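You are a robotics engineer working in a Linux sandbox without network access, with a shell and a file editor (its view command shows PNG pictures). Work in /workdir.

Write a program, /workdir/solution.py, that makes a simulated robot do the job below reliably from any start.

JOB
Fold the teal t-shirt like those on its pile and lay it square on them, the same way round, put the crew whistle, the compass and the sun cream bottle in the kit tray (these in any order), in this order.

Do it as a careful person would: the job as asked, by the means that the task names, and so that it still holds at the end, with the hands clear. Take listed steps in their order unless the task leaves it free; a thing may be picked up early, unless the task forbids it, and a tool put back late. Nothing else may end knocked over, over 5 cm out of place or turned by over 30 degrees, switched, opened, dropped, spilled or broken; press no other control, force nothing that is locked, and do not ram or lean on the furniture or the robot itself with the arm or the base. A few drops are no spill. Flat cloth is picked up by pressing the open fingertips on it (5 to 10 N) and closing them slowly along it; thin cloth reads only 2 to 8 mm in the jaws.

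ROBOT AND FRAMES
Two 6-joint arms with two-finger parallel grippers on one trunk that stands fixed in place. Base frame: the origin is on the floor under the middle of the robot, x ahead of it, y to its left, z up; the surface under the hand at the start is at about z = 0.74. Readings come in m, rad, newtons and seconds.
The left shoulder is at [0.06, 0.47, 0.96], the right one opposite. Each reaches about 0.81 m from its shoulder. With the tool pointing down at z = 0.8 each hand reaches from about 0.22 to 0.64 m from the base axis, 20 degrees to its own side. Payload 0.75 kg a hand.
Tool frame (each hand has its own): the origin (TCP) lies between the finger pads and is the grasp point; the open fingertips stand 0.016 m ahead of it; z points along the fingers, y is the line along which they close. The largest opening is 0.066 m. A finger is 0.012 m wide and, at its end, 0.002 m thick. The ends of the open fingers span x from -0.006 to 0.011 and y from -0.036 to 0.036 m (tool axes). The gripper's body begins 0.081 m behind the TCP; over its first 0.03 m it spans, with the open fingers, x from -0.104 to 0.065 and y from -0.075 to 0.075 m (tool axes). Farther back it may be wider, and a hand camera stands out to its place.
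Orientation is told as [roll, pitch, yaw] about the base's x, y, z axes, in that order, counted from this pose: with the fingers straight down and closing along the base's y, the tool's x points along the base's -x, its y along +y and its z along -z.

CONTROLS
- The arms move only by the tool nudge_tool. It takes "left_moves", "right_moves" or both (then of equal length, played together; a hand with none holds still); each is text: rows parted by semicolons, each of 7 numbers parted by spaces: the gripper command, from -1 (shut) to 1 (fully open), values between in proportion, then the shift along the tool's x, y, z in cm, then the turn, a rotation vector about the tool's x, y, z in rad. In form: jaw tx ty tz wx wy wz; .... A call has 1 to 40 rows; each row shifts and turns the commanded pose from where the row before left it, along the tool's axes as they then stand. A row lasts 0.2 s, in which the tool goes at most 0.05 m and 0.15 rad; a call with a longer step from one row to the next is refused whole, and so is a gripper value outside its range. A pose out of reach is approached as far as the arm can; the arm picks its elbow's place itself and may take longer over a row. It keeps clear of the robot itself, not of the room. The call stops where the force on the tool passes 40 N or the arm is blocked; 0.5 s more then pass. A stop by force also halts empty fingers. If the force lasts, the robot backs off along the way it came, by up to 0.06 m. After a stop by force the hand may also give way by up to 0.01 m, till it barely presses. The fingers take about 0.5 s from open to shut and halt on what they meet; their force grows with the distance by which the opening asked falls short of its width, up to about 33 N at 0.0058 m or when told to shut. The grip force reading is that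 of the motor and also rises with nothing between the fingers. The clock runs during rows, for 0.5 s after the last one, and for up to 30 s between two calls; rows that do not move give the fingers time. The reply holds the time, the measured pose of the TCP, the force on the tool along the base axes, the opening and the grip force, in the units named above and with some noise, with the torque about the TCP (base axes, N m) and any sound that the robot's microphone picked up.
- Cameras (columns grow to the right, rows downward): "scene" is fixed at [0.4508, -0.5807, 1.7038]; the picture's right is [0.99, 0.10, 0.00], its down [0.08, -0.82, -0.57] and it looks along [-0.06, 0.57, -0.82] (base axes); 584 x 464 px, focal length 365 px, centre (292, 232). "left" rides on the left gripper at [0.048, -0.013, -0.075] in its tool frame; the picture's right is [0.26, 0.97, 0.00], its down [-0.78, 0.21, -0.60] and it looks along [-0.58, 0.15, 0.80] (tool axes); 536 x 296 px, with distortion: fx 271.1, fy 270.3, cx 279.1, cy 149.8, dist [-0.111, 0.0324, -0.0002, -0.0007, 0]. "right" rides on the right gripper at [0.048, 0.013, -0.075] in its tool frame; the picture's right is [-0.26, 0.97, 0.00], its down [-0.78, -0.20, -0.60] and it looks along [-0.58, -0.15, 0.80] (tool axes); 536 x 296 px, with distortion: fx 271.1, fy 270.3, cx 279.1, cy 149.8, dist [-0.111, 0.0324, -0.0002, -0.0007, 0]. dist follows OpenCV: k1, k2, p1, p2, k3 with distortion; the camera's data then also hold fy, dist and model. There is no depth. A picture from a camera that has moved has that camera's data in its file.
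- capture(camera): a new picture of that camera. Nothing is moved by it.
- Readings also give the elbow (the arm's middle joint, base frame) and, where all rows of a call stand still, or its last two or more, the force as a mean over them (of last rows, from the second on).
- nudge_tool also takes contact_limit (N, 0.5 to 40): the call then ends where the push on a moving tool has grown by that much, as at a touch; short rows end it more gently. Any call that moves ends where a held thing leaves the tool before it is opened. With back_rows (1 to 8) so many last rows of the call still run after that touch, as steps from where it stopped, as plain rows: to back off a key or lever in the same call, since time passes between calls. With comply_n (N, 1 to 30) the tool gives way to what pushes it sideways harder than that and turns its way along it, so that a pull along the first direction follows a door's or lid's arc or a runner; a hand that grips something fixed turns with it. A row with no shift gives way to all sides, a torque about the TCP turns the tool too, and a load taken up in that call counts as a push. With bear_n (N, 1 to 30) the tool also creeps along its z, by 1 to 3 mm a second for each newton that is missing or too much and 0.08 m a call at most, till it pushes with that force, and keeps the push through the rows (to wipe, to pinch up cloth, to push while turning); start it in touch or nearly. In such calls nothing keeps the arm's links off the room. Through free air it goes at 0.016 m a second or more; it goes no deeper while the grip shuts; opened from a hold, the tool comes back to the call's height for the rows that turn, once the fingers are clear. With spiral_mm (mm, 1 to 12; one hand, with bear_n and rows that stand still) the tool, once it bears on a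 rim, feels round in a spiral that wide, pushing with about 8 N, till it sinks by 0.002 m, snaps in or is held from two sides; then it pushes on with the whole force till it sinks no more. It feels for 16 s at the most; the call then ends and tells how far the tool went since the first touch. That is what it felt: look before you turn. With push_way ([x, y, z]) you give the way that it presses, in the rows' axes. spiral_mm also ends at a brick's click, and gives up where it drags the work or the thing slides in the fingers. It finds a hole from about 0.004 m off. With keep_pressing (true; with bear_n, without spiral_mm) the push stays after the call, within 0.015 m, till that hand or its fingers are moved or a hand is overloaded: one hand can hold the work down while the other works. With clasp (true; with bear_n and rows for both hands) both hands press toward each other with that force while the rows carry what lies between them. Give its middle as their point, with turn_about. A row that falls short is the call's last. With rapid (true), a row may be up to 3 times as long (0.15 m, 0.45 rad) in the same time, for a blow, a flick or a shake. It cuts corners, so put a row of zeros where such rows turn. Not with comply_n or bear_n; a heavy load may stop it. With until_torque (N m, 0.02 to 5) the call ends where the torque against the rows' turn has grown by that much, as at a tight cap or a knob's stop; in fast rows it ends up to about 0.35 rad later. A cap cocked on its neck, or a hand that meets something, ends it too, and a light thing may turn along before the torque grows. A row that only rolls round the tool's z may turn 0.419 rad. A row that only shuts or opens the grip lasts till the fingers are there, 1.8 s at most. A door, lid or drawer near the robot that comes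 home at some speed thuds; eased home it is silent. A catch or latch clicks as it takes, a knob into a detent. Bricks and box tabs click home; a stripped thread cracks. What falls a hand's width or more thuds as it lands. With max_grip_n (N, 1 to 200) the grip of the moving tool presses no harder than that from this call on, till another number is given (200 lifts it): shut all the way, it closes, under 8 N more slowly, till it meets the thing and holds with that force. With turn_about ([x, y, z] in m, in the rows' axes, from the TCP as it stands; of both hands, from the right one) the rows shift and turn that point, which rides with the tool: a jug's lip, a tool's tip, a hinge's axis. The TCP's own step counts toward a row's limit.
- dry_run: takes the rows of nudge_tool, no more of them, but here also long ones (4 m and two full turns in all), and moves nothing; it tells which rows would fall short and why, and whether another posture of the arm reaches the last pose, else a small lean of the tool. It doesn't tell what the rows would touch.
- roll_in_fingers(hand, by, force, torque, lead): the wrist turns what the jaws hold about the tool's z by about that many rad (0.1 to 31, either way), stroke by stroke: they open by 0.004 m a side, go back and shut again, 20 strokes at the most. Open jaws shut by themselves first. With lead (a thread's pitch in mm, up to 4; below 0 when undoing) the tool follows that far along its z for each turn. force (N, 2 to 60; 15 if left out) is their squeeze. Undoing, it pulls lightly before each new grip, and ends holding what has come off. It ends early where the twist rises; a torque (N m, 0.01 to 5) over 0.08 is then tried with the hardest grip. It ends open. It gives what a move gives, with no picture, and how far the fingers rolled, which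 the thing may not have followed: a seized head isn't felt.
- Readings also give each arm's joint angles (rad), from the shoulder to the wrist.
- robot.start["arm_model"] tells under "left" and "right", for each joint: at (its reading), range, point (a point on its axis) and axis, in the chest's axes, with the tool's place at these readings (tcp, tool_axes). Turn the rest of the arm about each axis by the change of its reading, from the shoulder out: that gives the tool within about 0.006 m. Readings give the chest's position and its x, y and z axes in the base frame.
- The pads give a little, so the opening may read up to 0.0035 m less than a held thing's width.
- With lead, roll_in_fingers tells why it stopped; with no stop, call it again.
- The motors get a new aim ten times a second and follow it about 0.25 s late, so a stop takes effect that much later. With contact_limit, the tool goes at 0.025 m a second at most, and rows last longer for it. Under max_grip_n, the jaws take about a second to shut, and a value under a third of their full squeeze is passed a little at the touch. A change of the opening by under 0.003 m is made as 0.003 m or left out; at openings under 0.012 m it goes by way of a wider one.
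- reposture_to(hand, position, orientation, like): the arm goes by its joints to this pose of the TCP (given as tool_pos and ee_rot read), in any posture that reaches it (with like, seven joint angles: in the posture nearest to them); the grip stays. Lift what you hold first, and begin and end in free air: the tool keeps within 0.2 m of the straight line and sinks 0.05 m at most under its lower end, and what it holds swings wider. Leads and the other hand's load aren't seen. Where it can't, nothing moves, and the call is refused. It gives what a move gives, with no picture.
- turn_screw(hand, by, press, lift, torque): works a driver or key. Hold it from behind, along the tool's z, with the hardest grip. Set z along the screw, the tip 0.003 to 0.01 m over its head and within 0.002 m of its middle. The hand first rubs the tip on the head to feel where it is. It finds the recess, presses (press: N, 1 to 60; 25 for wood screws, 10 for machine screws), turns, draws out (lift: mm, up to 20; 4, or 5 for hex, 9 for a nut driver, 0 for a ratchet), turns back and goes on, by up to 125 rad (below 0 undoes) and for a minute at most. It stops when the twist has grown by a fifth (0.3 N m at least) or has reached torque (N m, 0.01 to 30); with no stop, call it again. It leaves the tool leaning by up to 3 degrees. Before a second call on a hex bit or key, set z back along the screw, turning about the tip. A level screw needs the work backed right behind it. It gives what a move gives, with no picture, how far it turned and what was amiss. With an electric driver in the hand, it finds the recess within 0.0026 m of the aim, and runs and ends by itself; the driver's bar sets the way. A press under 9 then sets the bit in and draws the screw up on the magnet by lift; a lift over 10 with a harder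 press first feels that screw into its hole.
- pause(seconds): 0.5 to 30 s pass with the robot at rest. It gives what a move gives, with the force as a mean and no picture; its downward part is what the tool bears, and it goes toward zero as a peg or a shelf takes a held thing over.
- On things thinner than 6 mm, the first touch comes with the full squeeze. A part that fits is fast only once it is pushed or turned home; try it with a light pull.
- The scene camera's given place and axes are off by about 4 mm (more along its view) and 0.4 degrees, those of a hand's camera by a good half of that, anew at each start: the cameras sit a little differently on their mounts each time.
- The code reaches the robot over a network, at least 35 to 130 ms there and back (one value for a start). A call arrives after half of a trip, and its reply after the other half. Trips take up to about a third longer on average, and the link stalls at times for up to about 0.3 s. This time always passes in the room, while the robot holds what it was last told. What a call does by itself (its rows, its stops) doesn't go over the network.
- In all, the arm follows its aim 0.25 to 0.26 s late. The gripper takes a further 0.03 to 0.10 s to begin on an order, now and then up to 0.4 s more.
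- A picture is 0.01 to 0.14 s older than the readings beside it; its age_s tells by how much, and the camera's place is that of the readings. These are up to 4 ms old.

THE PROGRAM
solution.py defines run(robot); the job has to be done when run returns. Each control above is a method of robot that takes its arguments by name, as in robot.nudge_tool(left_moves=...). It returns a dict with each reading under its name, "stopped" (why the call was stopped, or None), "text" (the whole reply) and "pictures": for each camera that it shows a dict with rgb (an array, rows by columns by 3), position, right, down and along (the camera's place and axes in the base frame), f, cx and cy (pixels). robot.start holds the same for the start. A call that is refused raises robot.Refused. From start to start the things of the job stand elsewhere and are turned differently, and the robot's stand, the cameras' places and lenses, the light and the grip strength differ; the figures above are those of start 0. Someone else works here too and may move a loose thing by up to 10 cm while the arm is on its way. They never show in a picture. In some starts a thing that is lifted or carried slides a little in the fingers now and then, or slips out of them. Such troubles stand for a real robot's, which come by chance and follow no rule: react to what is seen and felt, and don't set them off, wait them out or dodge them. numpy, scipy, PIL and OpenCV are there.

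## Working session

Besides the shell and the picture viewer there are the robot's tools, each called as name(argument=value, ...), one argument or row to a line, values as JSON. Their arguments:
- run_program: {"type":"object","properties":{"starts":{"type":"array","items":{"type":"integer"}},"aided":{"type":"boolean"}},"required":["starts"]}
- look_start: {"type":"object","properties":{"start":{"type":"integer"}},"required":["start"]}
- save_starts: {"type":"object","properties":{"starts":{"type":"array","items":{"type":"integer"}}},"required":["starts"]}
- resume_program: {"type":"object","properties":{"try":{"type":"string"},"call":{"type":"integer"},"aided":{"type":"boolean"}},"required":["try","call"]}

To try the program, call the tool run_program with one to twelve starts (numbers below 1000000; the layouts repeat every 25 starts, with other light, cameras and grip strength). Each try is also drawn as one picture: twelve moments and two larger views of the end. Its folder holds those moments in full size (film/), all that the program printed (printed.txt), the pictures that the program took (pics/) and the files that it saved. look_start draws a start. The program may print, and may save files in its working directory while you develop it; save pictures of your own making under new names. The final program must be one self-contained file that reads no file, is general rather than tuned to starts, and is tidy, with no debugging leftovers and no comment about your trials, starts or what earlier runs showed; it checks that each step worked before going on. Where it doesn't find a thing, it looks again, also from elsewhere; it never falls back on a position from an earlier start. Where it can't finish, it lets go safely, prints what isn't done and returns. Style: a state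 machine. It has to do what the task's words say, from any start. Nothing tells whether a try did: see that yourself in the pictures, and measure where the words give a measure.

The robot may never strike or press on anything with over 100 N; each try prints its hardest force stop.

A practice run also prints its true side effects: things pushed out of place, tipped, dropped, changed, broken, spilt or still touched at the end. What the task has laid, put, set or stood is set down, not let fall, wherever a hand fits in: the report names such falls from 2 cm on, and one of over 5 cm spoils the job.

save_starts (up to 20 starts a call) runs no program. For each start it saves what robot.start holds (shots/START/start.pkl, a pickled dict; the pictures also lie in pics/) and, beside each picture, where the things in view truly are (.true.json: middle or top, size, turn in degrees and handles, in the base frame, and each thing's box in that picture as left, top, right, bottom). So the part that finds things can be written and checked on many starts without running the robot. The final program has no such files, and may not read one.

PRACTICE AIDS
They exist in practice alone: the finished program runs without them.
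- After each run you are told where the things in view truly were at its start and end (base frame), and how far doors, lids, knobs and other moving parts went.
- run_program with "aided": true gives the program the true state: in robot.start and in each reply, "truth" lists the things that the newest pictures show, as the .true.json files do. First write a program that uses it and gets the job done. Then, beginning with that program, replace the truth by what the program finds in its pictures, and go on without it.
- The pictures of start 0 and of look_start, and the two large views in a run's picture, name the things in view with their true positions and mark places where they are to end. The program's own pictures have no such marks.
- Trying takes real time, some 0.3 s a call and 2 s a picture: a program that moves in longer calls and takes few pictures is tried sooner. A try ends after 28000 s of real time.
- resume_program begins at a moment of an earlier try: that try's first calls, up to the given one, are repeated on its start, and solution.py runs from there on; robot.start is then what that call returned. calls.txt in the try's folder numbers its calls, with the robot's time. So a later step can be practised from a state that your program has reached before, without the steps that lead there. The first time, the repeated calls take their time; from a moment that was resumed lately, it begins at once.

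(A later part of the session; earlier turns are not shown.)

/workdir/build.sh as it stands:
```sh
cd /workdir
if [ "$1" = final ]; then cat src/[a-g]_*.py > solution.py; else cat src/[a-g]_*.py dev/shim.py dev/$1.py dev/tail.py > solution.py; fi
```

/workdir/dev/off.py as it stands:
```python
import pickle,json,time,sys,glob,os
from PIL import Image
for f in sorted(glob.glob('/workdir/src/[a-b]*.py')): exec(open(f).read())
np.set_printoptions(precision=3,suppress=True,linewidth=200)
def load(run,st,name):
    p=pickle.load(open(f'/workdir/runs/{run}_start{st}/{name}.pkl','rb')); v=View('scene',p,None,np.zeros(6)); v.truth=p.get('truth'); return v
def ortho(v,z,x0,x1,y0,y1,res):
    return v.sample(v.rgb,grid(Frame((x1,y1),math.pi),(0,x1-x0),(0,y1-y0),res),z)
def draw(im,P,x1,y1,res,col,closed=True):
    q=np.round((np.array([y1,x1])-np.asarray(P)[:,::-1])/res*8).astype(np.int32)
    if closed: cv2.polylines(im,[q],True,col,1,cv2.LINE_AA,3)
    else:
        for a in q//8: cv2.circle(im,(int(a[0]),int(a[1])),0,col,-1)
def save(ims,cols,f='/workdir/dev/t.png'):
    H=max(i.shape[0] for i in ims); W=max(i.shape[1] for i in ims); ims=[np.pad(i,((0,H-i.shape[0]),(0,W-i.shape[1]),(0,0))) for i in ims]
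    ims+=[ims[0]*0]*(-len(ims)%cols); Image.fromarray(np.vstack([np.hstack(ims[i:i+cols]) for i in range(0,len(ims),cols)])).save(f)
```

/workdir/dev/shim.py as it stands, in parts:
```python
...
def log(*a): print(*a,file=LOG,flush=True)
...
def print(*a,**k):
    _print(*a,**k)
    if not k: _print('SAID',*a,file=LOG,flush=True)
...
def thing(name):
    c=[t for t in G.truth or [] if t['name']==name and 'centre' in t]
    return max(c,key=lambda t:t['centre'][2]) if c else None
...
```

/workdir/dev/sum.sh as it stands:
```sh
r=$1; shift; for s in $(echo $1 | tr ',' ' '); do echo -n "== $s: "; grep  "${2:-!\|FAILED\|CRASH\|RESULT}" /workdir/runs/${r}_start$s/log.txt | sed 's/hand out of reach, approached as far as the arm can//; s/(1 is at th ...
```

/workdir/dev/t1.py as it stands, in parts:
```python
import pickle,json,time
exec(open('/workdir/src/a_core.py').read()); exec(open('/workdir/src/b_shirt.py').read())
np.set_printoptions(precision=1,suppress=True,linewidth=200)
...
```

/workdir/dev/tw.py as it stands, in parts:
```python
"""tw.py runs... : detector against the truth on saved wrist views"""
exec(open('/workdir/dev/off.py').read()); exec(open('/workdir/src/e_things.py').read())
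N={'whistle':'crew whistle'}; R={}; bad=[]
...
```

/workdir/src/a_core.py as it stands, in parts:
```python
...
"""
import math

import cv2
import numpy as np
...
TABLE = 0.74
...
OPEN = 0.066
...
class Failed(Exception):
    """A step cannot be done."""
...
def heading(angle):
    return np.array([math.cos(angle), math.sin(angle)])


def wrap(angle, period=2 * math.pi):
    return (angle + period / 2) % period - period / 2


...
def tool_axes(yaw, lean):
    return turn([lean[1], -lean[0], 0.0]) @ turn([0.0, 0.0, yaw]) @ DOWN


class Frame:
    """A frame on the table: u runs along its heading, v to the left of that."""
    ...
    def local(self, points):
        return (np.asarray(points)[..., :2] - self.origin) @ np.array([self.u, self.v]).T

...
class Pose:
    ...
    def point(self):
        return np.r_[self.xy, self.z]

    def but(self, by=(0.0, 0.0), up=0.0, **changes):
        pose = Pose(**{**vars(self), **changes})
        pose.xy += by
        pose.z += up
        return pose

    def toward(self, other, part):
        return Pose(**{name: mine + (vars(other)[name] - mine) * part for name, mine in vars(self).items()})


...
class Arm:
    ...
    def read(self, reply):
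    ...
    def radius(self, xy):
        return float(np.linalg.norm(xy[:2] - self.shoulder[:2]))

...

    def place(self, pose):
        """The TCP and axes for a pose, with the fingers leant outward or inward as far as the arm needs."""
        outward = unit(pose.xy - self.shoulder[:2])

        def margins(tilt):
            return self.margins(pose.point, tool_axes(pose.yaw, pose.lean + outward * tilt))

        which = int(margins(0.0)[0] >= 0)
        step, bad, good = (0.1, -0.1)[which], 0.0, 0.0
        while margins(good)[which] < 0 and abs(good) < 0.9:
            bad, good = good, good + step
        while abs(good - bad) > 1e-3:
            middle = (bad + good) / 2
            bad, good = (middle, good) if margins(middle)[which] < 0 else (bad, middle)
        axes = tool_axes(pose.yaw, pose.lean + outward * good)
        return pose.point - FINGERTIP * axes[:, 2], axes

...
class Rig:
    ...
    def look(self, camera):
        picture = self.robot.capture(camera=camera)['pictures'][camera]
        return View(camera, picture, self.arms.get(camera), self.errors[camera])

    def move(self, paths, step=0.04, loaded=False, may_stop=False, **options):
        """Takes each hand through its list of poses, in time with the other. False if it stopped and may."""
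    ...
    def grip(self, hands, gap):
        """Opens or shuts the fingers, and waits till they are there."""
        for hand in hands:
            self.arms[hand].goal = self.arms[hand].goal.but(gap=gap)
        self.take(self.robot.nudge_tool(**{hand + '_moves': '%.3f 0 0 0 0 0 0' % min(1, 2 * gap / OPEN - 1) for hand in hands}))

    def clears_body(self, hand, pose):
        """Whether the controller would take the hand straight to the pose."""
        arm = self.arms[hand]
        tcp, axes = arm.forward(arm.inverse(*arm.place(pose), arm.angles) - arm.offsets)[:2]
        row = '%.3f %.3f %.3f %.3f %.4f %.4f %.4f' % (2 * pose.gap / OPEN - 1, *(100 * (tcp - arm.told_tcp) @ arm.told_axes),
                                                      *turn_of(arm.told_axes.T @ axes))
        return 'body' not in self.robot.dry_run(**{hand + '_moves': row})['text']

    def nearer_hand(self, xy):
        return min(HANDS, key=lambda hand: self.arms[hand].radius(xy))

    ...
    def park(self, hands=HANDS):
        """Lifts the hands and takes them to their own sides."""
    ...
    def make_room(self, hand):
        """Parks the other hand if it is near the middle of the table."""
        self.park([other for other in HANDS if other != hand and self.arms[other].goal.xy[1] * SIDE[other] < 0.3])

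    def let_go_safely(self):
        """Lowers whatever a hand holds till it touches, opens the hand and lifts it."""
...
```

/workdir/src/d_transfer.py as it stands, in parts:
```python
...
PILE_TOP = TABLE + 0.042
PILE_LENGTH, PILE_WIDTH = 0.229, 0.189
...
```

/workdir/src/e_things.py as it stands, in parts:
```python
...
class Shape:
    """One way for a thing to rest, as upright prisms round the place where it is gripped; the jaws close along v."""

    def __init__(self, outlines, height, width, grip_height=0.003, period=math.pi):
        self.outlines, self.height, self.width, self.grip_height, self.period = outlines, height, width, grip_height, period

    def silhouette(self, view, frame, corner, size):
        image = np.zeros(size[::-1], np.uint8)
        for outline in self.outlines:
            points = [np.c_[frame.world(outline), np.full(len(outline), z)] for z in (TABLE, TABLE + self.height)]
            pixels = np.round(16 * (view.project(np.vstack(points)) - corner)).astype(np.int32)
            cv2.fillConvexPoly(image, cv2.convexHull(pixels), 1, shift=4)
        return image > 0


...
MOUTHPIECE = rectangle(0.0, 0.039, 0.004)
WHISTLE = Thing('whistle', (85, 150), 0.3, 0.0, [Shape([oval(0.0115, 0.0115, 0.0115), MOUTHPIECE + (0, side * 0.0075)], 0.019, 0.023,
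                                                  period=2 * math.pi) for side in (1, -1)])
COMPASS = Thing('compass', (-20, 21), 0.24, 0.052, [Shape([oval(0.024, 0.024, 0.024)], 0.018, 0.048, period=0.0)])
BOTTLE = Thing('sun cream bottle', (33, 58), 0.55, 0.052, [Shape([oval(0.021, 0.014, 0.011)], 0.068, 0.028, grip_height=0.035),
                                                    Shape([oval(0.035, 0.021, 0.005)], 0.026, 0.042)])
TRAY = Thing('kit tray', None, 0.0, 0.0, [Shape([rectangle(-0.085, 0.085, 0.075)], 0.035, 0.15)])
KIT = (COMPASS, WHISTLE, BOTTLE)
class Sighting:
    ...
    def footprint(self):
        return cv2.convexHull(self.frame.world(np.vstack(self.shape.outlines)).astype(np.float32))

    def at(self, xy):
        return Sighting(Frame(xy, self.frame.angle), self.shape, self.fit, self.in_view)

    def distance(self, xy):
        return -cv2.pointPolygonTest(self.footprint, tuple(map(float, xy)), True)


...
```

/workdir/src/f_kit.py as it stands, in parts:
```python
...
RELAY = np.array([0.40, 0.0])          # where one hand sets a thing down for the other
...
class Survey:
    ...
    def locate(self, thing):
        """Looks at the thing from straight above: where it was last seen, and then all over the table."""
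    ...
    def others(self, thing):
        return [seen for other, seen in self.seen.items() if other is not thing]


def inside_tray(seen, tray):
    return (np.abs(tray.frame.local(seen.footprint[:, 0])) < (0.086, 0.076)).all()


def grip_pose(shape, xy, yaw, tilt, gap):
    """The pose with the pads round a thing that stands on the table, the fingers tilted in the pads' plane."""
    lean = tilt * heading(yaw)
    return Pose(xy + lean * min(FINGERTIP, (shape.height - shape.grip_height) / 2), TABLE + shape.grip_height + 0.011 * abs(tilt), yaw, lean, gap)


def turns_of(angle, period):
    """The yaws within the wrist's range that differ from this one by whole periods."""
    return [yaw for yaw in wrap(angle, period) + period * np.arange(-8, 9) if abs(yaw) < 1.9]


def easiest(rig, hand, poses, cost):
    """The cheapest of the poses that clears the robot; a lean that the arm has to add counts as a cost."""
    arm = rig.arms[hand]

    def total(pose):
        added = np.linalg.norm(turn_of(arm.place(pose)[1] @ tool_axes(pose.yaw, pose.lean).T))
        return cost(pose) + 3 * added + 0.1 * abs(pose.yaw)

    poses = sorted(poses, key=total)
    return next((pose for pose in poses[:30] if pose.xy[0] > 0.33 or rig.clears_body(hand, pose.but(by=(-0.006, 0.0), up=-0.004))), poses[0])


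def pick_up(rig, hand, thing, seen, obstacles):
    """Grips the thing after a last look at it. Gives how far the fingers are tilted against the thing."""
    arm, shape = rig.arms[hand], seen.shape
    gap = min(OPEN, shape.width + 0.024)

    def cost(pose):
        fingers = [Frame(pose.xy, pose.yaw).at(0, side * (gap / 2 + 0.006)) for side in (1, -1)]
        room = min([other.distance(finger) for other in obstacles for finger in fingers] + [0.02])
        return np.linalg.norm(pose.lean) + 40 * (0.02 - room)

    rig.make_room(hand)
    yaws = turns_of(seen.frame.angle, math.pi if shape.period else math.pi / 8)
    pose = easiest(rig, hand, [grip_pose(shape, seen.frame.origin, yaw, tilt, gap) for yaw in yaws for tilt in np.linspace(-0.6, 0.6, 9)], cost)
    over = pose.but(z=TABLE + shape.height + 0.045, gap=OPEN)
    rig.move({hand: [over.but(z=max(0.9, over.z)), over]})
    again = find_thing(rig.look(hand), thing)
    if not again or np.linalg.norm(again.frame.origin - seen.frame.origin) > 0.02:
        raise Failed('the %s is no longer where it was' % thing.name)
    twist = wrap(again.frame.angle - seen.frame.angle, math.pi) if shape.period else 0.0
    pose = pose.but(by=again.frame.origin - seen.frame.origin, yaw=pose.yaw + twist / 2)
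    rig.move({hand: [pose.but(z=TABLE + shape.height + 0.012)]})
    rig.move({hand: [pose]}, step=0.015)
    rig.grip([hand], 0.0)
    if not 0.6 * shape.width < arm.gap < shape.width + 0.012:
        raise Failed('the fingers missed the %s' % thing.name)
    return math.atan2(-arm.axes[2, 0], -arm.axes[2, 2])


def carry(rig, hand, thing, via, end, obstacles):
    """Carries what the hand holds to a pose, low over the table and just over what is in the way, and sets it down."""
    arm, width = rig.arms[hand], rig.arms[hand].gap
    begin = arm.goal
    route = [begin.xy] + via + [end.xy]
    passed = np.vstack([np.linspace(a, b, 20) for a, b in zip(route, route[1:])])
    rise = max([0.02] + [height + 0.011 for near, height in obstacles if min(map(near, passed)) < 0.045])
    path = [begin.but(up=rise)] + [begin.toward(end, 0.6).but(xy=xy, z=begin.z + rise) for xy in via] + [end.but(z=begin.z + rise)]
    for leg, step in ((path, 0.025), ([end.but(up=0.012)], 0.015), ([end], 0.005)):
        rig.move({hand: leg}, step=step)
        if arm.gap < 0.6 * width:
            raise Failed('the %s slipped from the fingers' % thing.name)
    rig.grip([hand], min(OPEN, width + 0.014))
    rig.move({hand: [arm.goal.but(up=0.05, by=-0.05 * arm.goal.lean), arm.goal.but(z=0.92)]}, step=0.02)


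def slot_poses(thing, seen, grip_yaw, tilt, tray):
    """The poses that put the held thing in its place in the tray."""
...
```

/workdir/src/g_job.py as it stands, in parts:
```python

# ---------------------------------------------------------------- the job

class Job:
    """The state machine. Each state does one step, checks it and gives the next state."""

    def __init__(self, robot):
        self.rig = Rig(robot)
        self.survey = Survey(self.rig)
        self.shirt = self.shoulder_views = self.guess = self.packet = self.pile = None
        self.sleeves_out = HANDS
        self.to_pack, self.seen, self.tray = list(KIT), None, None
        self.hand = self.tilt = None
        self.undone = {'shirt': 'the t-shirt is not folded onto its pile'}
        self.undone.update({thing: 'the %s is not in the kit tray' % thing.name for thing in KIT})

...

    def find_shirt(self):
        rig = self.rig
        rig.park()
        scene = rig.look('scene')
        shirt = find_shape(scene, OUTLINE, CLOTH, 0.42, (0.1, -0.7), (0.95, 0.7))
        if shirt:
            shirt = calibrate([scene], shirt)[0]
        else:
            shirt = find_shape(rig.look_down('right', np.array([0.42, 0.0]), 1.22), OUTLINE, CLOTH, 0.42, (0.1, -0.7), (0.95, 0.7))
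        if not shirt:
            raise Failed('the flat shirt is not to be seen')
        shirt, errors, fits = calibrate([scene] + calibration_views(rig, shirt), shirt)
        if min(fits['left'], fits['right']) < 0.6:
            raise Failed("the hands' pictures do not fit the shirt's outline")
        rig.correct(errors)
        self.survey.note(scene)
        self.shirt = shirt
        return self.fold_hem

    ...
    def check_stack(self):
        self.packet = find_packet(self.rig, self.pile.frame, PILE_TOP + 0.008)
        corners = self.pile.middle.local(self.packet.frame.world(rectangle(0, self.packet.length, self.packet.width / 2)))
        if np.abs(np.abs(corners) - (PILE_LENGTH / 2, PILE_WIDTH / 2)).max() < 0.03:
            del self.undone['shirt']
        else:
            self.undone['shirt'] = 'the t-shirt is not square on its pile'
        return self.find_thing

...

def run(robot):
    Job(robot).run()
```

```bash
cd /workdir && python - <<'E'
def sub(f,*pairs):
    s=open(f).read()
    for a,b in pairs:
        assert s.count(a)==1,(f,a,s.count(a))
        s=s.replace(a,b)
    open(f,'w').write(s)
sub('src/a_core.py',
('''    def toward(self, other, part):''','''    def shifted(self, vector):
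        """The pose shifted along the tool's own axes."""
        x, y, z = self.axes @ vector
        return self.but(by=(x, y), up=z)

    def toward(self, other, part):'''),
('''        return np.r_[self.xy, self.z]
''','''        return np.r_[self.xy, self.z]

    @property
    def axes(self):
        return tool_axes(self.yaw, self.lean)
'''),
('''    def place(self, pose):
        """The TCP and axes for a pose, with the fingers leant outward or inward as far as the arm needs."""''',
'''    def leaning(self, pose):
        """The pose with the fingers leant outward or inward as far as the arm needs."""'''),
('''        axes = tool_axes(pose.yaw, pose.lean + outward * good)
        return''','''        return pose.but(lean=pose.lean + outward * good)

    def place(self, pose):
        """The TCP and the tool's axes for a pose."""
        axes = self.leaning(pose).axes
        return'''))
sub('src/e_things.py',
('''    """One way for a thing to rest, as upright prisms round the place where it is gripped; the jaws close along v."""

    def __init__(self, outlines, height, width, grip_height=0.003, period=math.pi):
        self.outlines, self.height, self.width, self.grip_height, self.period = outlines, height, width, grip_height, period
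''','''    """One way for a thing to rest, as upright prisms, the first round the place where it is gripped.

    The jaws should close along v, or within the slack (rad) of it. It looks the same after a turn by the period.
    """

    def __init__(self, outlines, height, grip_height=0.003, period=math.pi, slack=0.4):
        self.outlines, self.height, self.grip_height, self.period, self.slack = outlines, height, grip_height, period, slack

    def width(self, angle=0.0):
        """What the jaws meet when they are turned by this angle against the thing."""
        return np.ptp(self.outlines[0] @ heading(angle + math.pi / 2))
'''),
('''0.019, 0.023,
''','''0.019,
'''),
('0.018, 0.048, period=0.0)','0.018, period=0.0, slack=math.pi)'),
('0.068, 0.028, grip_height=0.035)','0.068, grip_height=0.035, slack=math.pi)'),
('0.026, 0.042)','0.026)'),
('0.035, 0.15)','0.035)'),
('''        return -cv2.pointPolygonTest(self.footprint, tuple(map(float, xy)), True)''','''        """How far a point is from the thing's rim."""
        return abs(cv2.pointPolygonTest(self.footprint, tuple(map(float, xy)), True))'''))
s=open('src/f_kit.py').read()
a,b=s.index('def easiest('),s.index('def carry(')
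s=s[:a]+'''def easiest(rig, hand, poses, cost):
    """The cheapest of the poses that clears the robot; a lean that the arm has to add counts as a cost."""
    arm = rig.arms[hand]
    poses = sorted(poses, key=lambda pose: cost(pose) + 3 * np.linalg.norm(arm.leaning(pose).lean - pose.lean) + 0.1 * abs(pose.yaw))
    return next((pose for pose in poses[:30] if pose.xy[0] > 0.33 or rig.clears_body(hand, pose.but(by=(-0.006, 0.0), up=-0.004))), poses[0])


def plan_grip(rig, hand, seen, obstacles):
    """The pose in which to grip a thing: square to it, upright, and with room for the fingers, as far as can be."""
    shape, poses = seen.shape, []

    def askew(yaw):
        return abs(wrap(yaw - seen.frame.angle, math.pi))

    def cost(pose):
        fingers = [Frame(pose.xy, pose.yaw).at(0, side * (pose.gap / 2 + 0.006)) for side in (1, -1)]
        room = min([other.distance(finger) for other in obstacles for finger in fingers] + [0.02])
        return np.linalg.norm(pose.lean) + 40 * (0.02 - room) + (0.8 * askew(pose.yaw) if shape.period else 0.0)

    for yaw in turns_of(seen.frame.angle, math.pi / 8):
        if askew(yaw) < shape.slack:
            gap = min(OPEN, shape.width(yaw - seen.frame.angle) + 0.024)
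            poses += [grip_pose(shape, seen.frame.origin, yaw, tilt, gap) for tilt in np.linspace(-0.9, 0.9, 13)]
    pose = rig.arms[hand].leaning(easiest(rig, hand, poses, cost))
    return pose.but(up=abs(pose.axes[2, 1]) * pose.gap / 2)


def pick_up(rig, hand, thing, seen, obstacles):
    """Grips the thing after a last look at it. Gives how far the fingers are tilted against the thing."""
    arm, shape = rig.arms[hand], seen.shape
    rig.make_room(hand)
    pose = plan_grip(rig, hand, seen, obstacles)
    clear = shape.height + 0.01 - shape.grip_height
    over = pose.shifted((0.012, 0.0, -clear - 0.04)).but(gap=OPEN)
    rig.move({hand: [over.but(z=max(0.9, over.z)), over]})
    again = find_thing(rig.look(hand), thing)
    if not again or np.linalg.norm(again.frame.origin - seen.frame.origin) > 0.025:
        raise Failed('the %s is no longer where it was' % thing.name)
    twist = wrap(again.frame.angle - seen.frame.angle, math.pi) if shape.period else 0.0
    pose = pose.but(by=again.frame.origin - seen.frame.origin, yaw=pose.yaw + np.clip(twist / 2, -0.15, 0.15))
    rig.move({hand: [pose.shifted((0.0, 0.0, -clear))]})
    rig.move({hand: [pose]}, step=0.015)
    rig.grip([hand], 0.0)
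    if not 0.6 * shape.width() < arm.gap < pose.gap - 0.008:
        raise Failed('the fingers missed the %s' % thing.name)
    return math.atan2(-arm.axes[2, 0], -arm.axes[2, 2])


'''+s[b:]
s=s.replace('''    return (np.abs(tray.frame.local(seen.footprint[:, 0])) < (0.086, 0.076)).all()''','''    return seen and (np.abs(tray.frame.local(seen.footprint[:, 0])) < (0.088, 0.078)).all()''')
s=s.replace('''[arm.goal.but(up=0.05, by=-0.05 * arm.goal.lean), arm.goal.but(z=0.92)]''','''[clear := arm.goal.shifted((0.0, 0.0, -0.06)), clear.but(z=0.92)]''')
s=s.replace('''    rig.move({hand: [clear := arm.goal.shifted((0.0, 0.0, -0.06)), clear.but(z=0.92)]}, step=0.02)''','''    clear = arm.goal.shifted((0.0, 0.0, -0.06))
    rig.move({hand: [clear, clear.but(z=0.92)]}, step=0.02)''')
open('src/f_kit.py','w').write(s)

s=open('src/g_job.py').read()
a,b=s.index('        self.to_pack, self.seen'),s.index('    def find_shirt(')
s=s[:a]+'''        self.tray = self.thing = self.seen = self.hand = self.tilt = None
        self.stacked, self.packed = False, set()

    def run(self):
        retry_from = {self.find_shirt: self.find_shirt, self.fold_sleeves: self.check_sleeves, self.swing: self.check_packet,
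                      self.stack: self.check_packet, self.check_tray: self.check_tray, self.find_thing: self.check_tray,
                      self.pick_up: self.find_thing, self.pass_on: self.check_tray, self.put_in_tray: self.check_tray}
        state, visits = self.find_shirt, Counter()
        while state:
            visits[state, self.thing] += 1
            if visits[state, self.thing] > MOST_VISITS:
                print('Giving up at the step', state.__name__)
                break
            try:
                state = state()
            except Failed as reason:
                print('%s: %s' % (state.__name__, reason))
                self.rig.let_go_safely()
                state = retry_from.get(state)
        self.finish()

    def finish(self):
        self.rig.let_go_safely()
        try:
            self.rig.park()
        except Failed as reason:
            print('park: %s' % reason)
        undone = [] if self.stacked else ['the t-shirt is not folded square onto its pile']
        undone += ['the %s is not in the kit tray' % thing.name for thing in KIT if thing not in self.packed]
        print('Not done: ' + '; '.join(undone) if undone else 'The job is done.')

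'''+s[b:]
a,b=s.index('        if np.abs(np.abs(corners)'),s.index('def run(robot)')
s=s[:a]+'''        self.stacked = np.abs(np.abs(corners) - (PILE_LENGTH / 2, PILE_WIDTH / 2)).max() < 0.03
        return self.check_tray

    def check_tray(self):
        self.tray = self.survey.locate(TRAY)
        self.packed = {thing for thing in KIT if inside_tray(self.survey.latest[thing], self.tray)}
        return self.find_thing

    def find_thing(self):
        for self.thing in KIT:
            if self.thing not in self.packed:
                self.seen = self.survey.locate(self.thing)
                if not inside_tray(self.seen, self.tray):
                    return self.pick_up
                self.packed.add(self.thing)
        return None

    def pick_up(self):
        rig, place = self.rig, self.seen.frame.origin
        packer = rig.nearer_hand(self.tray.frame.origin)
        self.hand = packer if rig.arms[packer].radius(place) < 0.64 else rig.nearer_hand(place)
        self.tilt = pick_up(rig, self.hand, self.thing, self.seen, self.survey.others(self.thing))
        return self.put_in_tray if self.hand == packer else self.pass_on

    def pass_on(self):
        arm = self.rig.arms[self.hand]
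        via = np.array([np.clip(arm.goal.xy[0], 0.45, 0.58), arm.side * 0.1])
        return self.deliver([via], [grip_pose(self.seen.shape, RELAY, yaw, self.tilt, 0.0) for yaw in turns_of(0.0, math.pi / 8)])

    def put_in_tray(self):
        return self.deliver([], slot_poses(self.thing, self.seen, self.rig.arms[self.hand].goal.yaw, self.tilt, self.tray))

    def deliver(self, via, poses):
        """Sets the held thing down in the easiest of these poses, and notes where it left the hand."""
        arm = self.rig.arms[self.hand]
        end = easiest(self.rig, self.hand, poses, lambda pose: 0.1 * abs(pose.yaw - arm.goal.yaw))
        obstacles = [(other.distance, other.shape.height) for other in self.survey.others(self.thing)]
        try:
            carry(self.rig, self.hand, self.thing, via, end, obstacles + [(self.pile.distance, PILE_TOP + 0.035 - TABLE)])
        finally:
            self.survey.seen[self.thing] = self.seen.at(arm.tip[:2])
        return self.check_tray


'''+s[b:]
s=s.replace('''# ---------------------------------------------------------------- the job

''','''# ---------------------------------------------------------------- the job

MOST_VISITS = 10                       # to one state, for one thing


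''')
open('src/g_job.py','w').write(s)
sub('src/a_core.py',('import math\n','import math\nfrom collections import Counter\n'))
E
bash build.sh full && for s in 0 19 13; do python dev/fake2.py $s 2>&1 | tail -3; done; python dev/fake2.py 4 slip move 2>&1 | tail -5
```

```text
TypeError: '<' not supported between instances of 'float' and 'method'

time 157 calls 88
TypeError: '<' not supported between instances of 'float' and 'method'

time 153 calls 88
TypeError: '<' not supported between instances of 'float' and 'method'

time 153 calls 90
           ^^^^^^^^^^^^^^^^^^^^^^^^^^^^^^^^^^^^^^^^^^^^^^^^
TypeError: '<' not supported between instances of 'float' and 'method'

pick_up: the compass is no longer where it was
time 174 calls 102
```

```bash
cd /workdir && grep -n "width" dev/fake2.py | cut -c1-220
```

```text
31:            if h in s.held: s.st[h+'_finger_gap']=s.held[h][0].shapes[0].width
```

```bash
cd /workdir && sed -i '31s/\.width/.width()/' dev/fake2.py && for s in 0 19 13; do python dev/fake2.py $s 2>&1 | tail -3; done; python dev/fake2.py 4 slip move 2>&1 | tail -5
```

```text
  set sun cream bottle [-0.032 -0.001] z 0.04
The job is done.
time 245 calls 144
  set sun cream bottle [-0.033  0.001] z 0.04
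The job is done.
time 237 calls 143
  set sun cream bottle [-0.033 -0.001] z 0.04
The job is done.
time 243 calls 146
  set whistle [ 0.052 -0.041] z 0.012
  set sun cream bottle [-0.095 -0.361] z 0.039
  set sun cream bottle [-0.033  0.005] z 0.04
The job is done.
time 281 calls 171
```

```bash
cd /workdir && N=310 python dev/show.py 030 100,101,102,104,108,110,118,119,120,123 5 check_stack_r0:p:0.155:0.79 && cat > dev/q.py <<'E'
"""q.py run : the true lie of the shirt on the pile"""
exec(open('/workdir/dev/off.py').read())
for d in sorted(glob.glob(f'/workdir/runs/{sys.argv[1]}_start*'),key=lambda d:int(d.split('start')[-1])):
    st=d.split('start')[-1]
    try: T=load(sys.argv[1],st,'check_stack_r0').truth; T0=load(sys.argv[1],st,'check_packet_r1').truth
    except Exception as e: print(st,'none'); continue
    if not T: continue
    P=sorted([t for t in T if t['name']=='folded teal t-shirt' and 'centre' in t],key=lambda t:t['centre'][2]); S=[t for t in T if t['name']=='teal t-shirt'][0]
    P0=sorted([t for t in T0 if t['name']=='folded teal t-shirt' and 'centre' in t],key=lambda t:t['centre'][2]) or P
    top=(P or P0)[-1]; F=Frame(top['centre'][:2],math.radians(top['yaw']+90)); C=F.local(np.array(S['corners']))*1000
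    C=C[np.argsort(np.arctan2(C[:,1],C[:,0]))]
    print(st,'pile %.2f'%F.angle,'moved',np.round(1000*F.local(np.array(P0[-1]['centre']))*-1).astype(int) if P else '?',top['yaw']-P0[-1]['yaw'],'corners',C.round().astype(int).tolist(),'top',S['top_z'],'open',S['lies_open'],'neck',(F.local(np.array(S['neck']))*1000).round().astype(int))
E
python dev/q.py 030; bash dev/sum.sh 030 100,101,102,104,108,110,118,119,120,123 STACK
```

```text
100 pile 0.23 moved [ 0 -2] 0.0 corners [[-95, -72], [98, -111], [116, 90], [-72, 108]] top 0.82 open 0.28 neck [115 -21]
101 pile -0.02 moved [0 0] 0.0 corners [[-97, -78], [88, -111], [90, 103], [-89, 106]] top 0.818 open 0.28 neck [107 -11]
102 pile -0.24 moved [ 0 -1] 0.0 corners [[-102, -85], [86, -113], [83, 83], [-104, 88]] top 0.827 open 0.28 neck [101 -25]
104 pile -0.02 moved [ 0 -4] 0.0 corners [[-93, -88], [97, -93], [103, 90], [-86, 103]] top 0.823 open 0.27 neck [111  -7]
108 pile -0.17 moved [ 0 -1] 0.0 corners [[-98, -96], [100, -98], [103, 75], [-106, 80]] top 0.824 open 0.28 neck [108  -8]
110 pile 0.28 moved [ 0 -2] 0.0 corners [[-90, -79], [104, -89], [102, 99], [-88, 104]] top 0.823 open 0.27 neck [108  -6]
118 pile 0.00 moved [ 0 -2] -1.0 corners [[-72, -98], [122, -85], [105, 85], [-100, 84]] top 0.822 open 0.27 neck [118  -4]
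119 pile -0.28 moved [0 0] 0.0 corners [[-105, -86], [82, -119], [100, 69], [-92, 90]] top 0.83 open 0.27 neck [103 -32]
120 pile -0.03 moved [  0 -11] 1.0 corners [[-103, -77], [83, -98], [101, 89], [-96, 107]] top 0.822 open 0.28 neck [104  -5]
123 pile 0.02 moved [ 1 -8] 1.0 corners [[-92, -79], [98, -95], [99, 88], [-101, 99]] top 0.823 open 0.28 neck [110  -4]
== 100: STACK [[-110, 106], [126, 108], [127, -98], [-108, -99]]|
== 101: STACK [[-100, 111], [128, 84], [104, -113], [-124, -85]]|
== 102: STACK [[-116, 83], [108, 92], [116, -107], [-108, -116]]|
== 104: STACK [[-105, 99], [126, 85], [113, -114], [-117, -99]]|
== 108: STACK [[-117, 81], [113, 91], [122, -100], [-108, -111]]|
== 110: STACK [[-92, 114], [132, 86], [107, -113], [-117, -85]]|
== 118: STACK [[-112, 87], [120, 98], [129, -97], [-103, -108]]|
== 119: STACK [[-114, 81], [108, 90], [117, -99], [-106, -109]]|
== 120: STACK [[-110, 93], [115, 93], [115, -100], [-110, -100]]|
== 123: STACK [[-114, 88], [114, 97], [122, -101], [-107, -110]]|
```

View /workdir/dev/t.png

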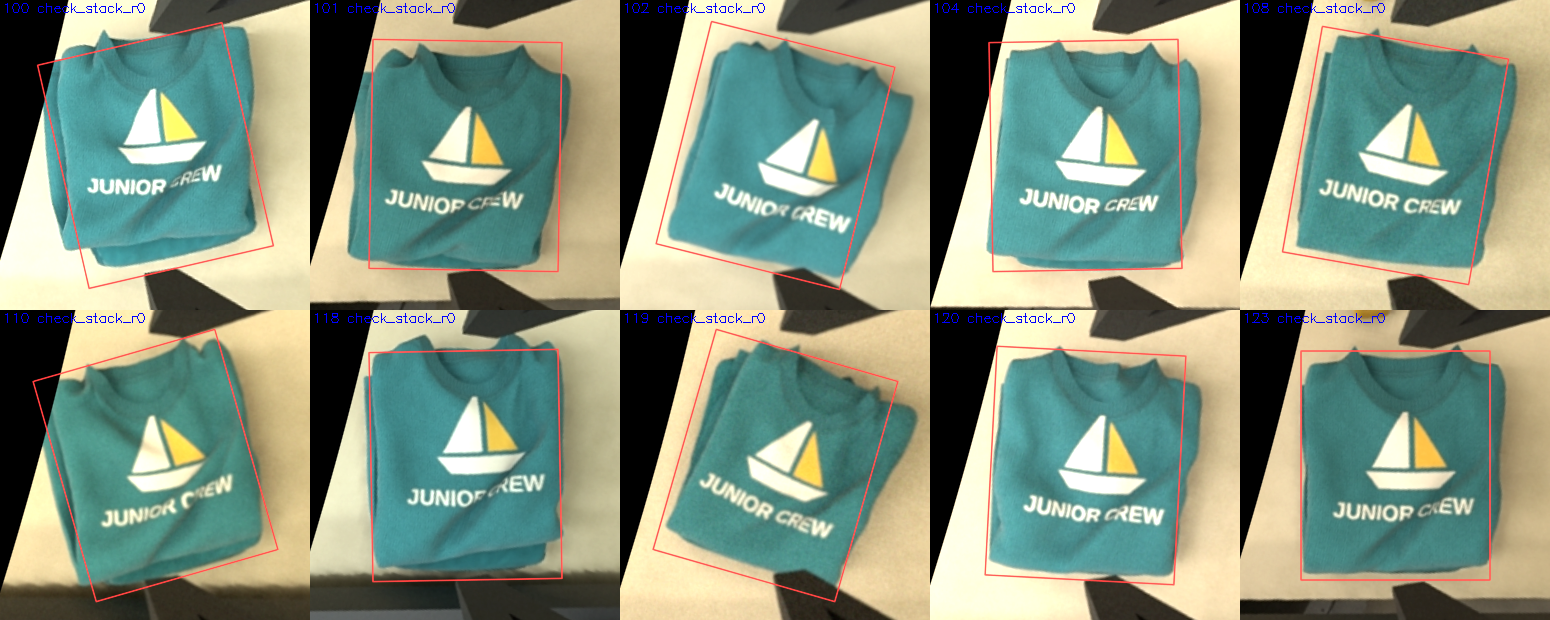

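```bash
cd /workdir && python - <<'E'
exec(open('dev/off.py').read())
for st in '100,101,102,104,108,110,118,119,120,123'.split(','):
    out=[]
    for n in ('check_sleeves_l0','check_packet_r0','check_packet_r2','check_stack_r0'):
        try: T=load('030',st,n).truth
        except: continue
        S=[t for t in T if t['name']=='teal t-shirt']
        if S: out.append((S[0]['top_z'],S[0]['lies_open']))
    print(st,out)
print(S[0])
print([t for t in T if 'folded' in t['name']])
E
N=260 python dev/show.py 030 100,102,119,123 6 check_packet_r0:c:0.16:0.755 check_packet_r2:c:0.16:0.755 check_stack_r0:p:0.16:0.79; cat runs/030_start102/printed.txt | head -30
```

```text
100 [(0.781, 0.52), (0.78, 0.27), (0.777, 0.26), (0.82, 0.28)]
101 [(0.77, 0.52), (0.782, 0.28), (0.782, 0.28), (0.818, 0.28)]
102 [(0.774, 0.52), (0.796, 0.26), (0.779, 0.27), (0.827, 0.28)]
104 [(0.777, 0.52), (0.777, 0.28), (0.777, 0.28), (0.823, 0.27)]
108 [(0.772, 0.49), (0.781, 0.27), (0.778, 0.27), (0.824, 0.28)]
110 [(0.767, 0.51), (0.777, 0.27), (0.777, 0.26), (0.823, 0.27)]
118 [(0.777, 0.51), (0.806, 0.25), (0.806, 0.25), (0.822, 0.27)]
119 [(0.776, 0.48), (0.783, 0.26), (0.779, 0.26), (0.83, 0.27)]
120 [(0.775, 0.51), (0.782, 0.28), (0.782, 0.28), (0.822, 0.28)]
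123 [(0.778, 0.52), (0.777, 0.28), (0.777, 0.28), (0.823, 0.28)]
{'name': 'teal t-shirt', 'centre': [0.328, -0.302, 0.795], 'corners': [[0.241, -0.385, 0.802], [0.432, -0.397, 0.798], [0.429, -0.214, 0.799], [0.229, -0.207, 0.798]], 'top_z': 0.823, 'own_corners': [[0.406, -0.273, 0.791], [0.404, -0.323, 0.791], [0.372, -0.315, 0.787], [0.361, -0.346, 0.797]], 'lies_open': 0.28, 'neck': [0.442, -0.306, 0.783]}
[{'name': 'folded teal t-shirt', 'centre': [0.332, -0.304, 0.771], 'size': [0.189, 0.229, 0.021], 'yaw': -89.0, 'tilt': 0, 'foot_top_z': [0.761, 0.782]}, {'name': 'folded teal t-shirt', 'centre': [0.33, -0.295, 0.75], 'size': [0.189, 0.229, 0.021], 'yaw': -92.0, 'tilt': 0, 'foot_top_z': [0.738, 0.762]}]
find_thing: the sun cream bottle is not to be seen
find_thing: the sun cream bottle is not to be seen
find_thing: the sun cream bottle is not to be seen
find_thing: the sun cream bottle is not to be seen
find_thing: the sun cream bottle is not to be seen
find_thing: the sun cream bottle is not to be seen
Giving up at the step find_thing
Not done: the sun cream bottle is not in the kit tray
```

View /workdir/dev/t.png

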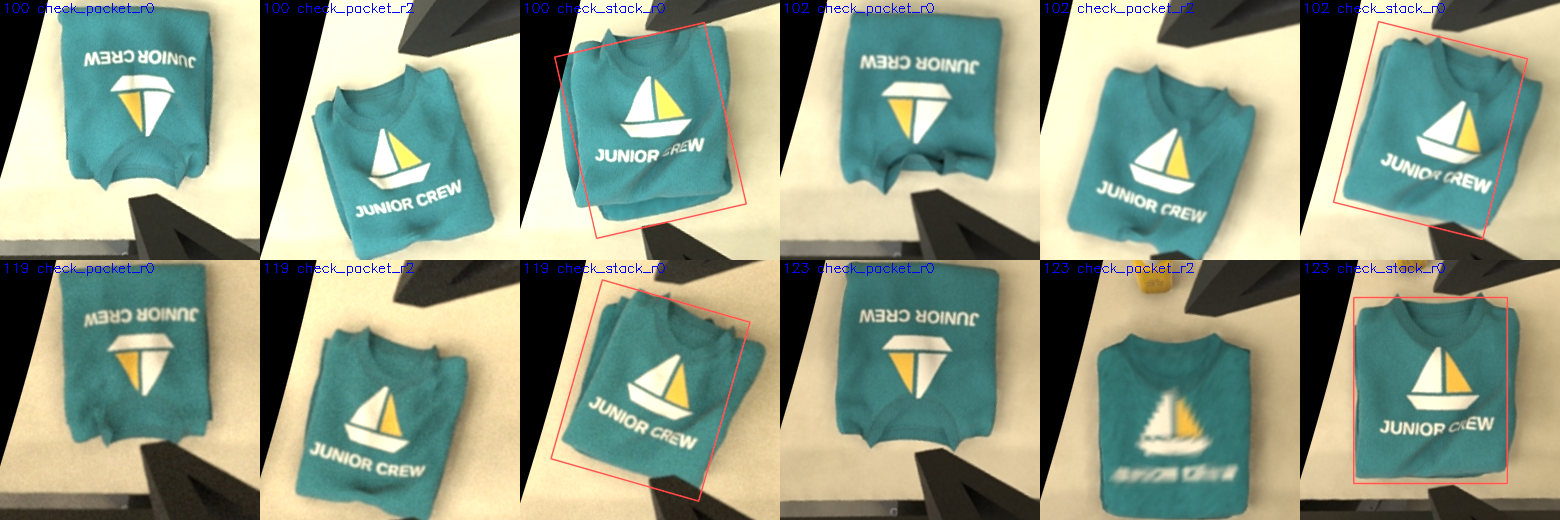

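```bash
cd /workdir && cat > dev/q.py <<'E'
"""q.py run : the true lie of the shirt by stage (mm, in the frame of the packet's fold->neck or of the pile)"""
exec(open('/workdir/dev/off.py').read())
def shirt(T): return [t for t in T if t['name']=='teal t-shirt'][0]
def piles(T): return sorted([t for t in T if t['name']=='folded teal t-shirt' and 'centre' in t],key=lambda t:t['centre'][2])
def lie(S):
    C=np.array(S['corners'])[:,:2]; n=np.array(S['neck'][:2]); o=np.argsort(np.linalg.norm(C-n,axis=1)); f=C[o[2:]].mean(0)
    O=np.array(S['own_corners'])[:,:2]; h=O[:2].mean(0); F=Frame(f,math.atan2(*(n-f)[::-1])); return F,F.local(h)*1000,n,h
rows=[]
for run in sys.argv[1].split(','):
  for d in sorted(glob.glob(f'/workdir/runs/{run}_start*'),key=lambda d:int(d.split('start')[-1])):
    st=d.split('start')[-1]; L=open(d+'/log.txt').read()
    import re
    try:
        T=load(run,st,'check_stack_r0').truth; S=shirt(T)
        pics=[re.search(r'pic (\w+)',b).group(1) for b in L.split('STATE check_packet')[1:]]
        T0=[load(run,st,p).truth for p in pics]; P0=[p for p in (piles(load(run,st,os.path.basename(f)[:-4]).truth) for f in sorted(glob.glob(d+'/check_packet_r*.pkl'))) if p][0]
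    except Exception as e: print(st,'none'); continue
    P=piles(T) or P0; top=P[-1]; F=Frame(top['centre'][:2],math.radians(top['yaw']+90)); C=F.local(np.array(S['corners']))*1000; C=C[np.argsort(np.arctan2(C[:,1],C[:,0]))]
    hand=re.search(r'swing_roun|draw +c\d+ \S+ (\w)',L.split('STATE swing')[1]).group(1)
    A,B,D=lie(shirt(T0[0])),lie(shirt(T0[-1])),lie(S); mv=-1000*F.local(np.array(P0[-1]['centre']))
    i=lambda x:' '.join('%d'%round(a) for a in np.ravel(x))
    print(f"{st} {hand} pile{F.angle:+.2f} hem_v {A[1][1]:+.0f} {B[1][1]:+.0f} {D[1][1]:+.0f} hem_u {A[1][0]:.0f} | pre {i(F.local(B[0].origin)*1000+(105,0))} {wrap(B[0].angle-F.angle):+.2f} | top{wrap(D[0].angle-F.angle):+.2f} neck {i(F.local(D[2])*1000)} hem {i(F.local(D[3])*1000)} C {i(C)} z{S['top_z']:.3f} slab {i(mv)}")
    rows.append(np.r_[A[1][1],B[1][1],D[1][1],100*wrap(D[0].angle-F.angle),F.local(D[2])*1000,C.ravel(),1000*S['top_z']])
print('mean',np.mean(rows,0).round()); print('std ',np.std(rows,0).round())
E
python dev/q.py 030
```

```text
100 l pile+0.23 hem_v -7 -4 +10 hem_u 178 | pre 55 431 +0.09 | top-0.20 neck 115 -21 hem 92 -6 C -95 -72 98 -111 116 90 -72 108 z0.820 slab 0 -2
101 l pile-0.02 hem_v -1 +4 +10 hem_u 175 | pre 19 413 -0.07 | top-0.13 neck 107 -11 hem 74 3 C -97 -78 88 -111 90 103 -89 106 z0.818 slab 0 0
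102 l pile-0.24 hem_v +18 +11 +11 hem_u 181 | pre -105 459 -0.10 | top-0.13 neck 101 -25 hem 71 -10 C -102 -85 86 -113 83 83 -104 88 z0.827 slab 0 -1
104 l pile-0.02 hem_v -3 -3 -2 hem_u 182 | pre -4 393 +0.09 | top-0.07 neck 111 -7 hem 89 -7 C -93 -88 97 -93 103 90 -86 103 z0.823 slab 0 -4
108 l pile-0.17 hem_v -2 -0 -1 hem_u 182 | pre -103 448 -0.01 | top-0.00 neck 108 -8 hem 74 -10 C -98 -96 100 -98 103 75 -106 80 z0.824 slab 0 -1
110 l pile+0.28 hem_v -5 -2 +2 hem_u 185 | pre 133 374 +0.05 | top-0.09 neck 108 -6 hem 83 -2 C -90 -79 104 -89 102 99 -88 104 z0.823 slab 0 -2
118 r pile+0.00 hem_v +23 +21 +12 hem_u 176 | pre 40 313 -0.23 | top+0.01 neck 118 -4 hem 84 7 C -72 -98 122 -85 105 85 -100 84 z0.822 slab 0 -2
119 l pile-0.28 hem_v -5 -1 -3 hem_u 188 | pre -172 444 +0.03 | top-0.17 neck 103 -32 hem 81 -31 C -105 -86 82 -119 100 69 -92 90 z0.830 slab 0 0
120 r pile-0.03 hem_v +8 +5 +15 hem_u 178 | pre -84 360 -0.16 | top-0.10 neck 104 -5 hem 78 13 C -103 -77 83 -98 101 89 -96 107 z0.822 slab 0 -11
123 l pile+0.02 hem_v -0 +1 +6 hem_u 180 | pre 38 411 +0.00 | top-0.07 neck 110 -4 hem 73 5 C -92 -79 98 -95 99 88 -101 99 z0.823 slab 1 -8
mean [   3.    3.    6.   -9.  109.  -12.  -95.  -84.   96. -101.  100.   87.  -93.   97.  823.]
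std  [10.  7.  6.  6.  5. 10.  9.  8. 11. 11.  8.  9. 10. 10.  3.]
```

```bash
cd /workdir && ls runs/030_start101/film; python - <<'E'
from PIL import Image
import glob
for f in sorted(glob.glob('/workdir/runs/030_start101/film/*'))[-3:]: print(f,Image.open(f).size)
print(Image.open('/workdir/runs/030_start101/film.png').size)
E
```

```text
00_0s.png
01_21s.png
02_46s.png
03_86s.png
04_109s.png
05_148s.png
06_178s.png
07_224s.png
08_282s.png
09_370s.png
10_429s.png
11_513s.png
/workdir/runs/030_start101/film/09_370s.png (640, 400)
/workdir/runs/030_start101/film/10_429s.png (640, 400)
/workdir/runs/030_start101/film/11_513s.png (640, 400)
(1280, 1000)
```

View /workdir/runs/030_start120/film.png

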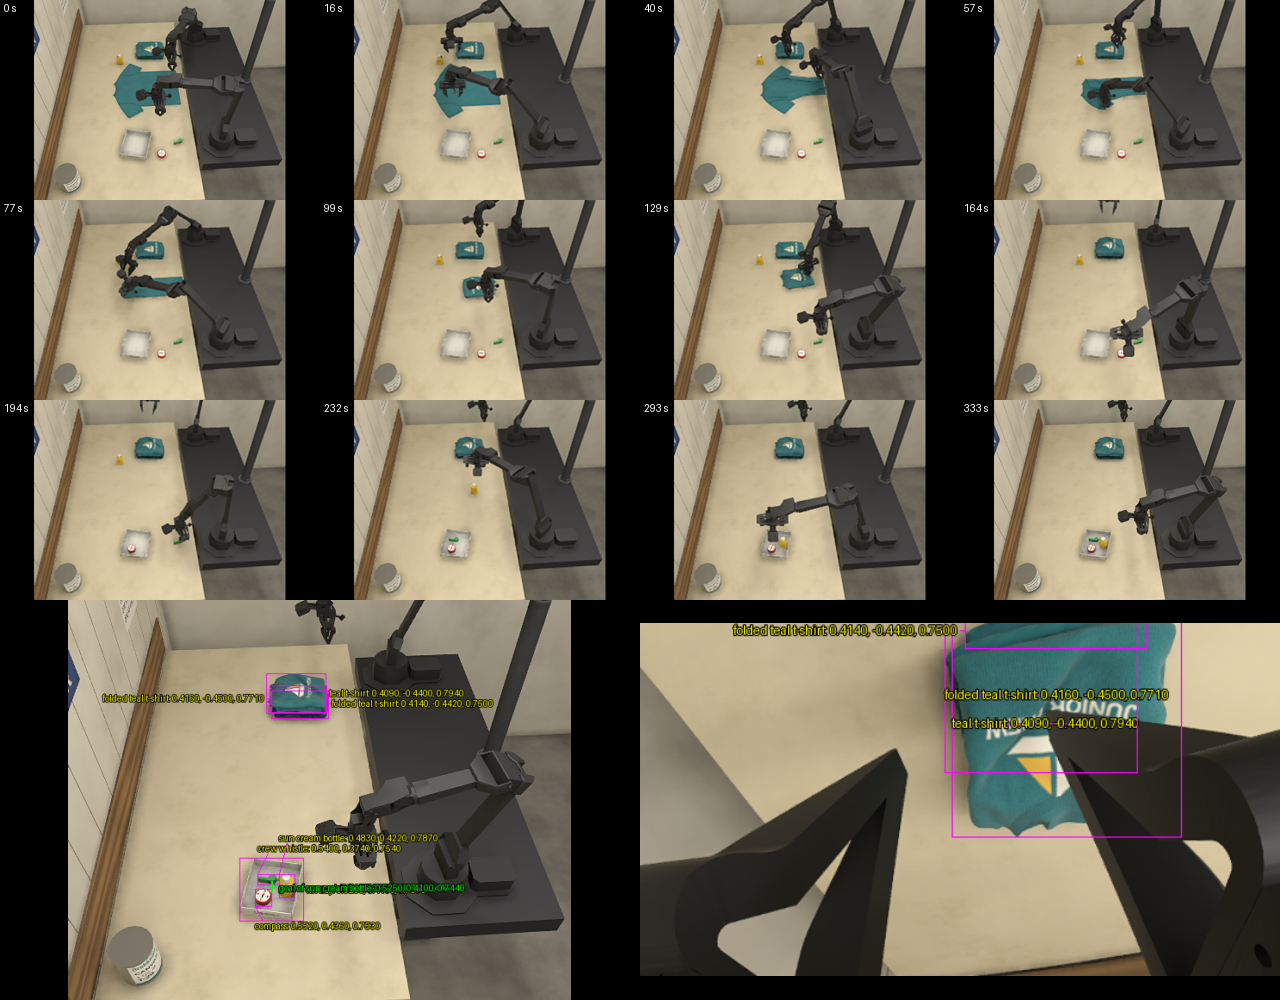

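```bash
cd /workdir && ls dev | tr '\n' ' '; grep -l "errors.pkl" dev/*.py; grep "STATE stack" runs/030_start*/log.txt | tr '\n' ' '; grep -A14 "STATE stack" runs/030_start119/log.txt | cut -c1-130; sed -n '70,76p' runs/030_start119/calls.txt | cut -c1-100
```

```text
cal1.py cal2.py cal3.py cal4.py clear.py col.py e1.py e10.py e11.py e12.py e13.py e14.py e15.py e16.py e2.py e3.py e4.py e5.py e6.py e7.py e8.py e9.py fake.py fake2.py fit.py fit2.py full.py grid.py hf.sh items.py kin.py lib0.py lib1.py lib2.py m0.png m1.png m2.png mont.py montage.py off.py old_draw.py old_flip.py old_half.py plat.py q.py queue.txt rect.py shim.py show.py src_v1 sum.sh t.png t1.png t1.py t2.py tail.py tf.py tops.py tr.py tw.py wid.py dev/e14.py
dev/e16.py
dev/shim.py
runs/030_start100/log.txt:STATE stack c76 runs/030_start101/log.txt:STATE stack c78 runs/030_start102/log.txt:STATE stack c73 runs/030_start104/log.txt:STATE stack c79 runs/030_start108/log.txt:STATE stack c79 runs/030_start110/log.txt:STATE stack c79 runs/030_start118/log.txt:STATE stack c76 runs/030_start119/log.txt:STATE stack c76 runs/030_start120/log.txt:STATE stack c78 runs/030_start123/log.txt:STATE stack c80 STATE stack c76
hover      c77 t=142/948 r [0.369 0.068 0.828] e=[1. 4. 9.] yaw=-0.2 tilt=9 F=[ 0. -1.  1.] gap=0.0631
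press_and_ c78 t=143/950 r [0.365 0.06  0.779] e=[-4. -4. -5.] yaw=-0.2 tilt=6 F=[2. 2. 3.] gap=0.0631
press_and_ c79 t=145/965 r [0.37  0.068 0.746] e=[1. 3. 8.] yaw=-0.2 tilt=8 F=[ 0. -1. 16.] gap=0.0634
press_and_ c80 t=146/1004 r [0.381 0.101 0.748] e=[ 8.  7. 20.] yaw=-0.2 tilt=18 F=[ 2.  0. 15.] gap=0.0087
   press_and_close PINCH stack {'r': 0.0087}
draw       c81 t=154/1105 r [ 0.398 -0.407  0.802] e=[-1.  0.  0.] yaw=-0.4 tilt=0 F=[ 6.  3. -4.] gap=0.0075
let_go     c83 t=161/1163 r [ 0.39  -0.436  0.888] e=[ 2. -0.  0.] yaw=-0.4 tilt=0 F=[ 1. -0. -3.] gap=0.0245
STATE check_stack c83
look_down  c84 t=164/1166 r [ 0.405 -0.352  1.06 ] e=[-1.  0.  0.] yaw=-1.6 tilt=24 F=[-0.  0. -4.] gap=0.066
   pic check_stack_r0 c85
   measure_packet check_stack_r0 (0.302,-0.320,-0.33) L=0.223 W=0.189 rel [ 0.005 -0.014] 0.04
STACK [[-114, 81], [108, 90], [117, -99], [-106, -109]]
STATE find_thing c85
look_down  c86 t=167/1169 l [0.298 0.6   0.978] e=[ 0.  2. -2.] yaw=1.6 tilt=24 F=[-3. -4. -2.] gap=0.0656
70 126.8 s nudge_tool
71 128.4 s nudge_tool
72 131.7 s nudge_tool
73 134.6 s nudge_tool
74 134.7 s capture
75 138.0 s nudge_tool
76 138.1 s capture
```

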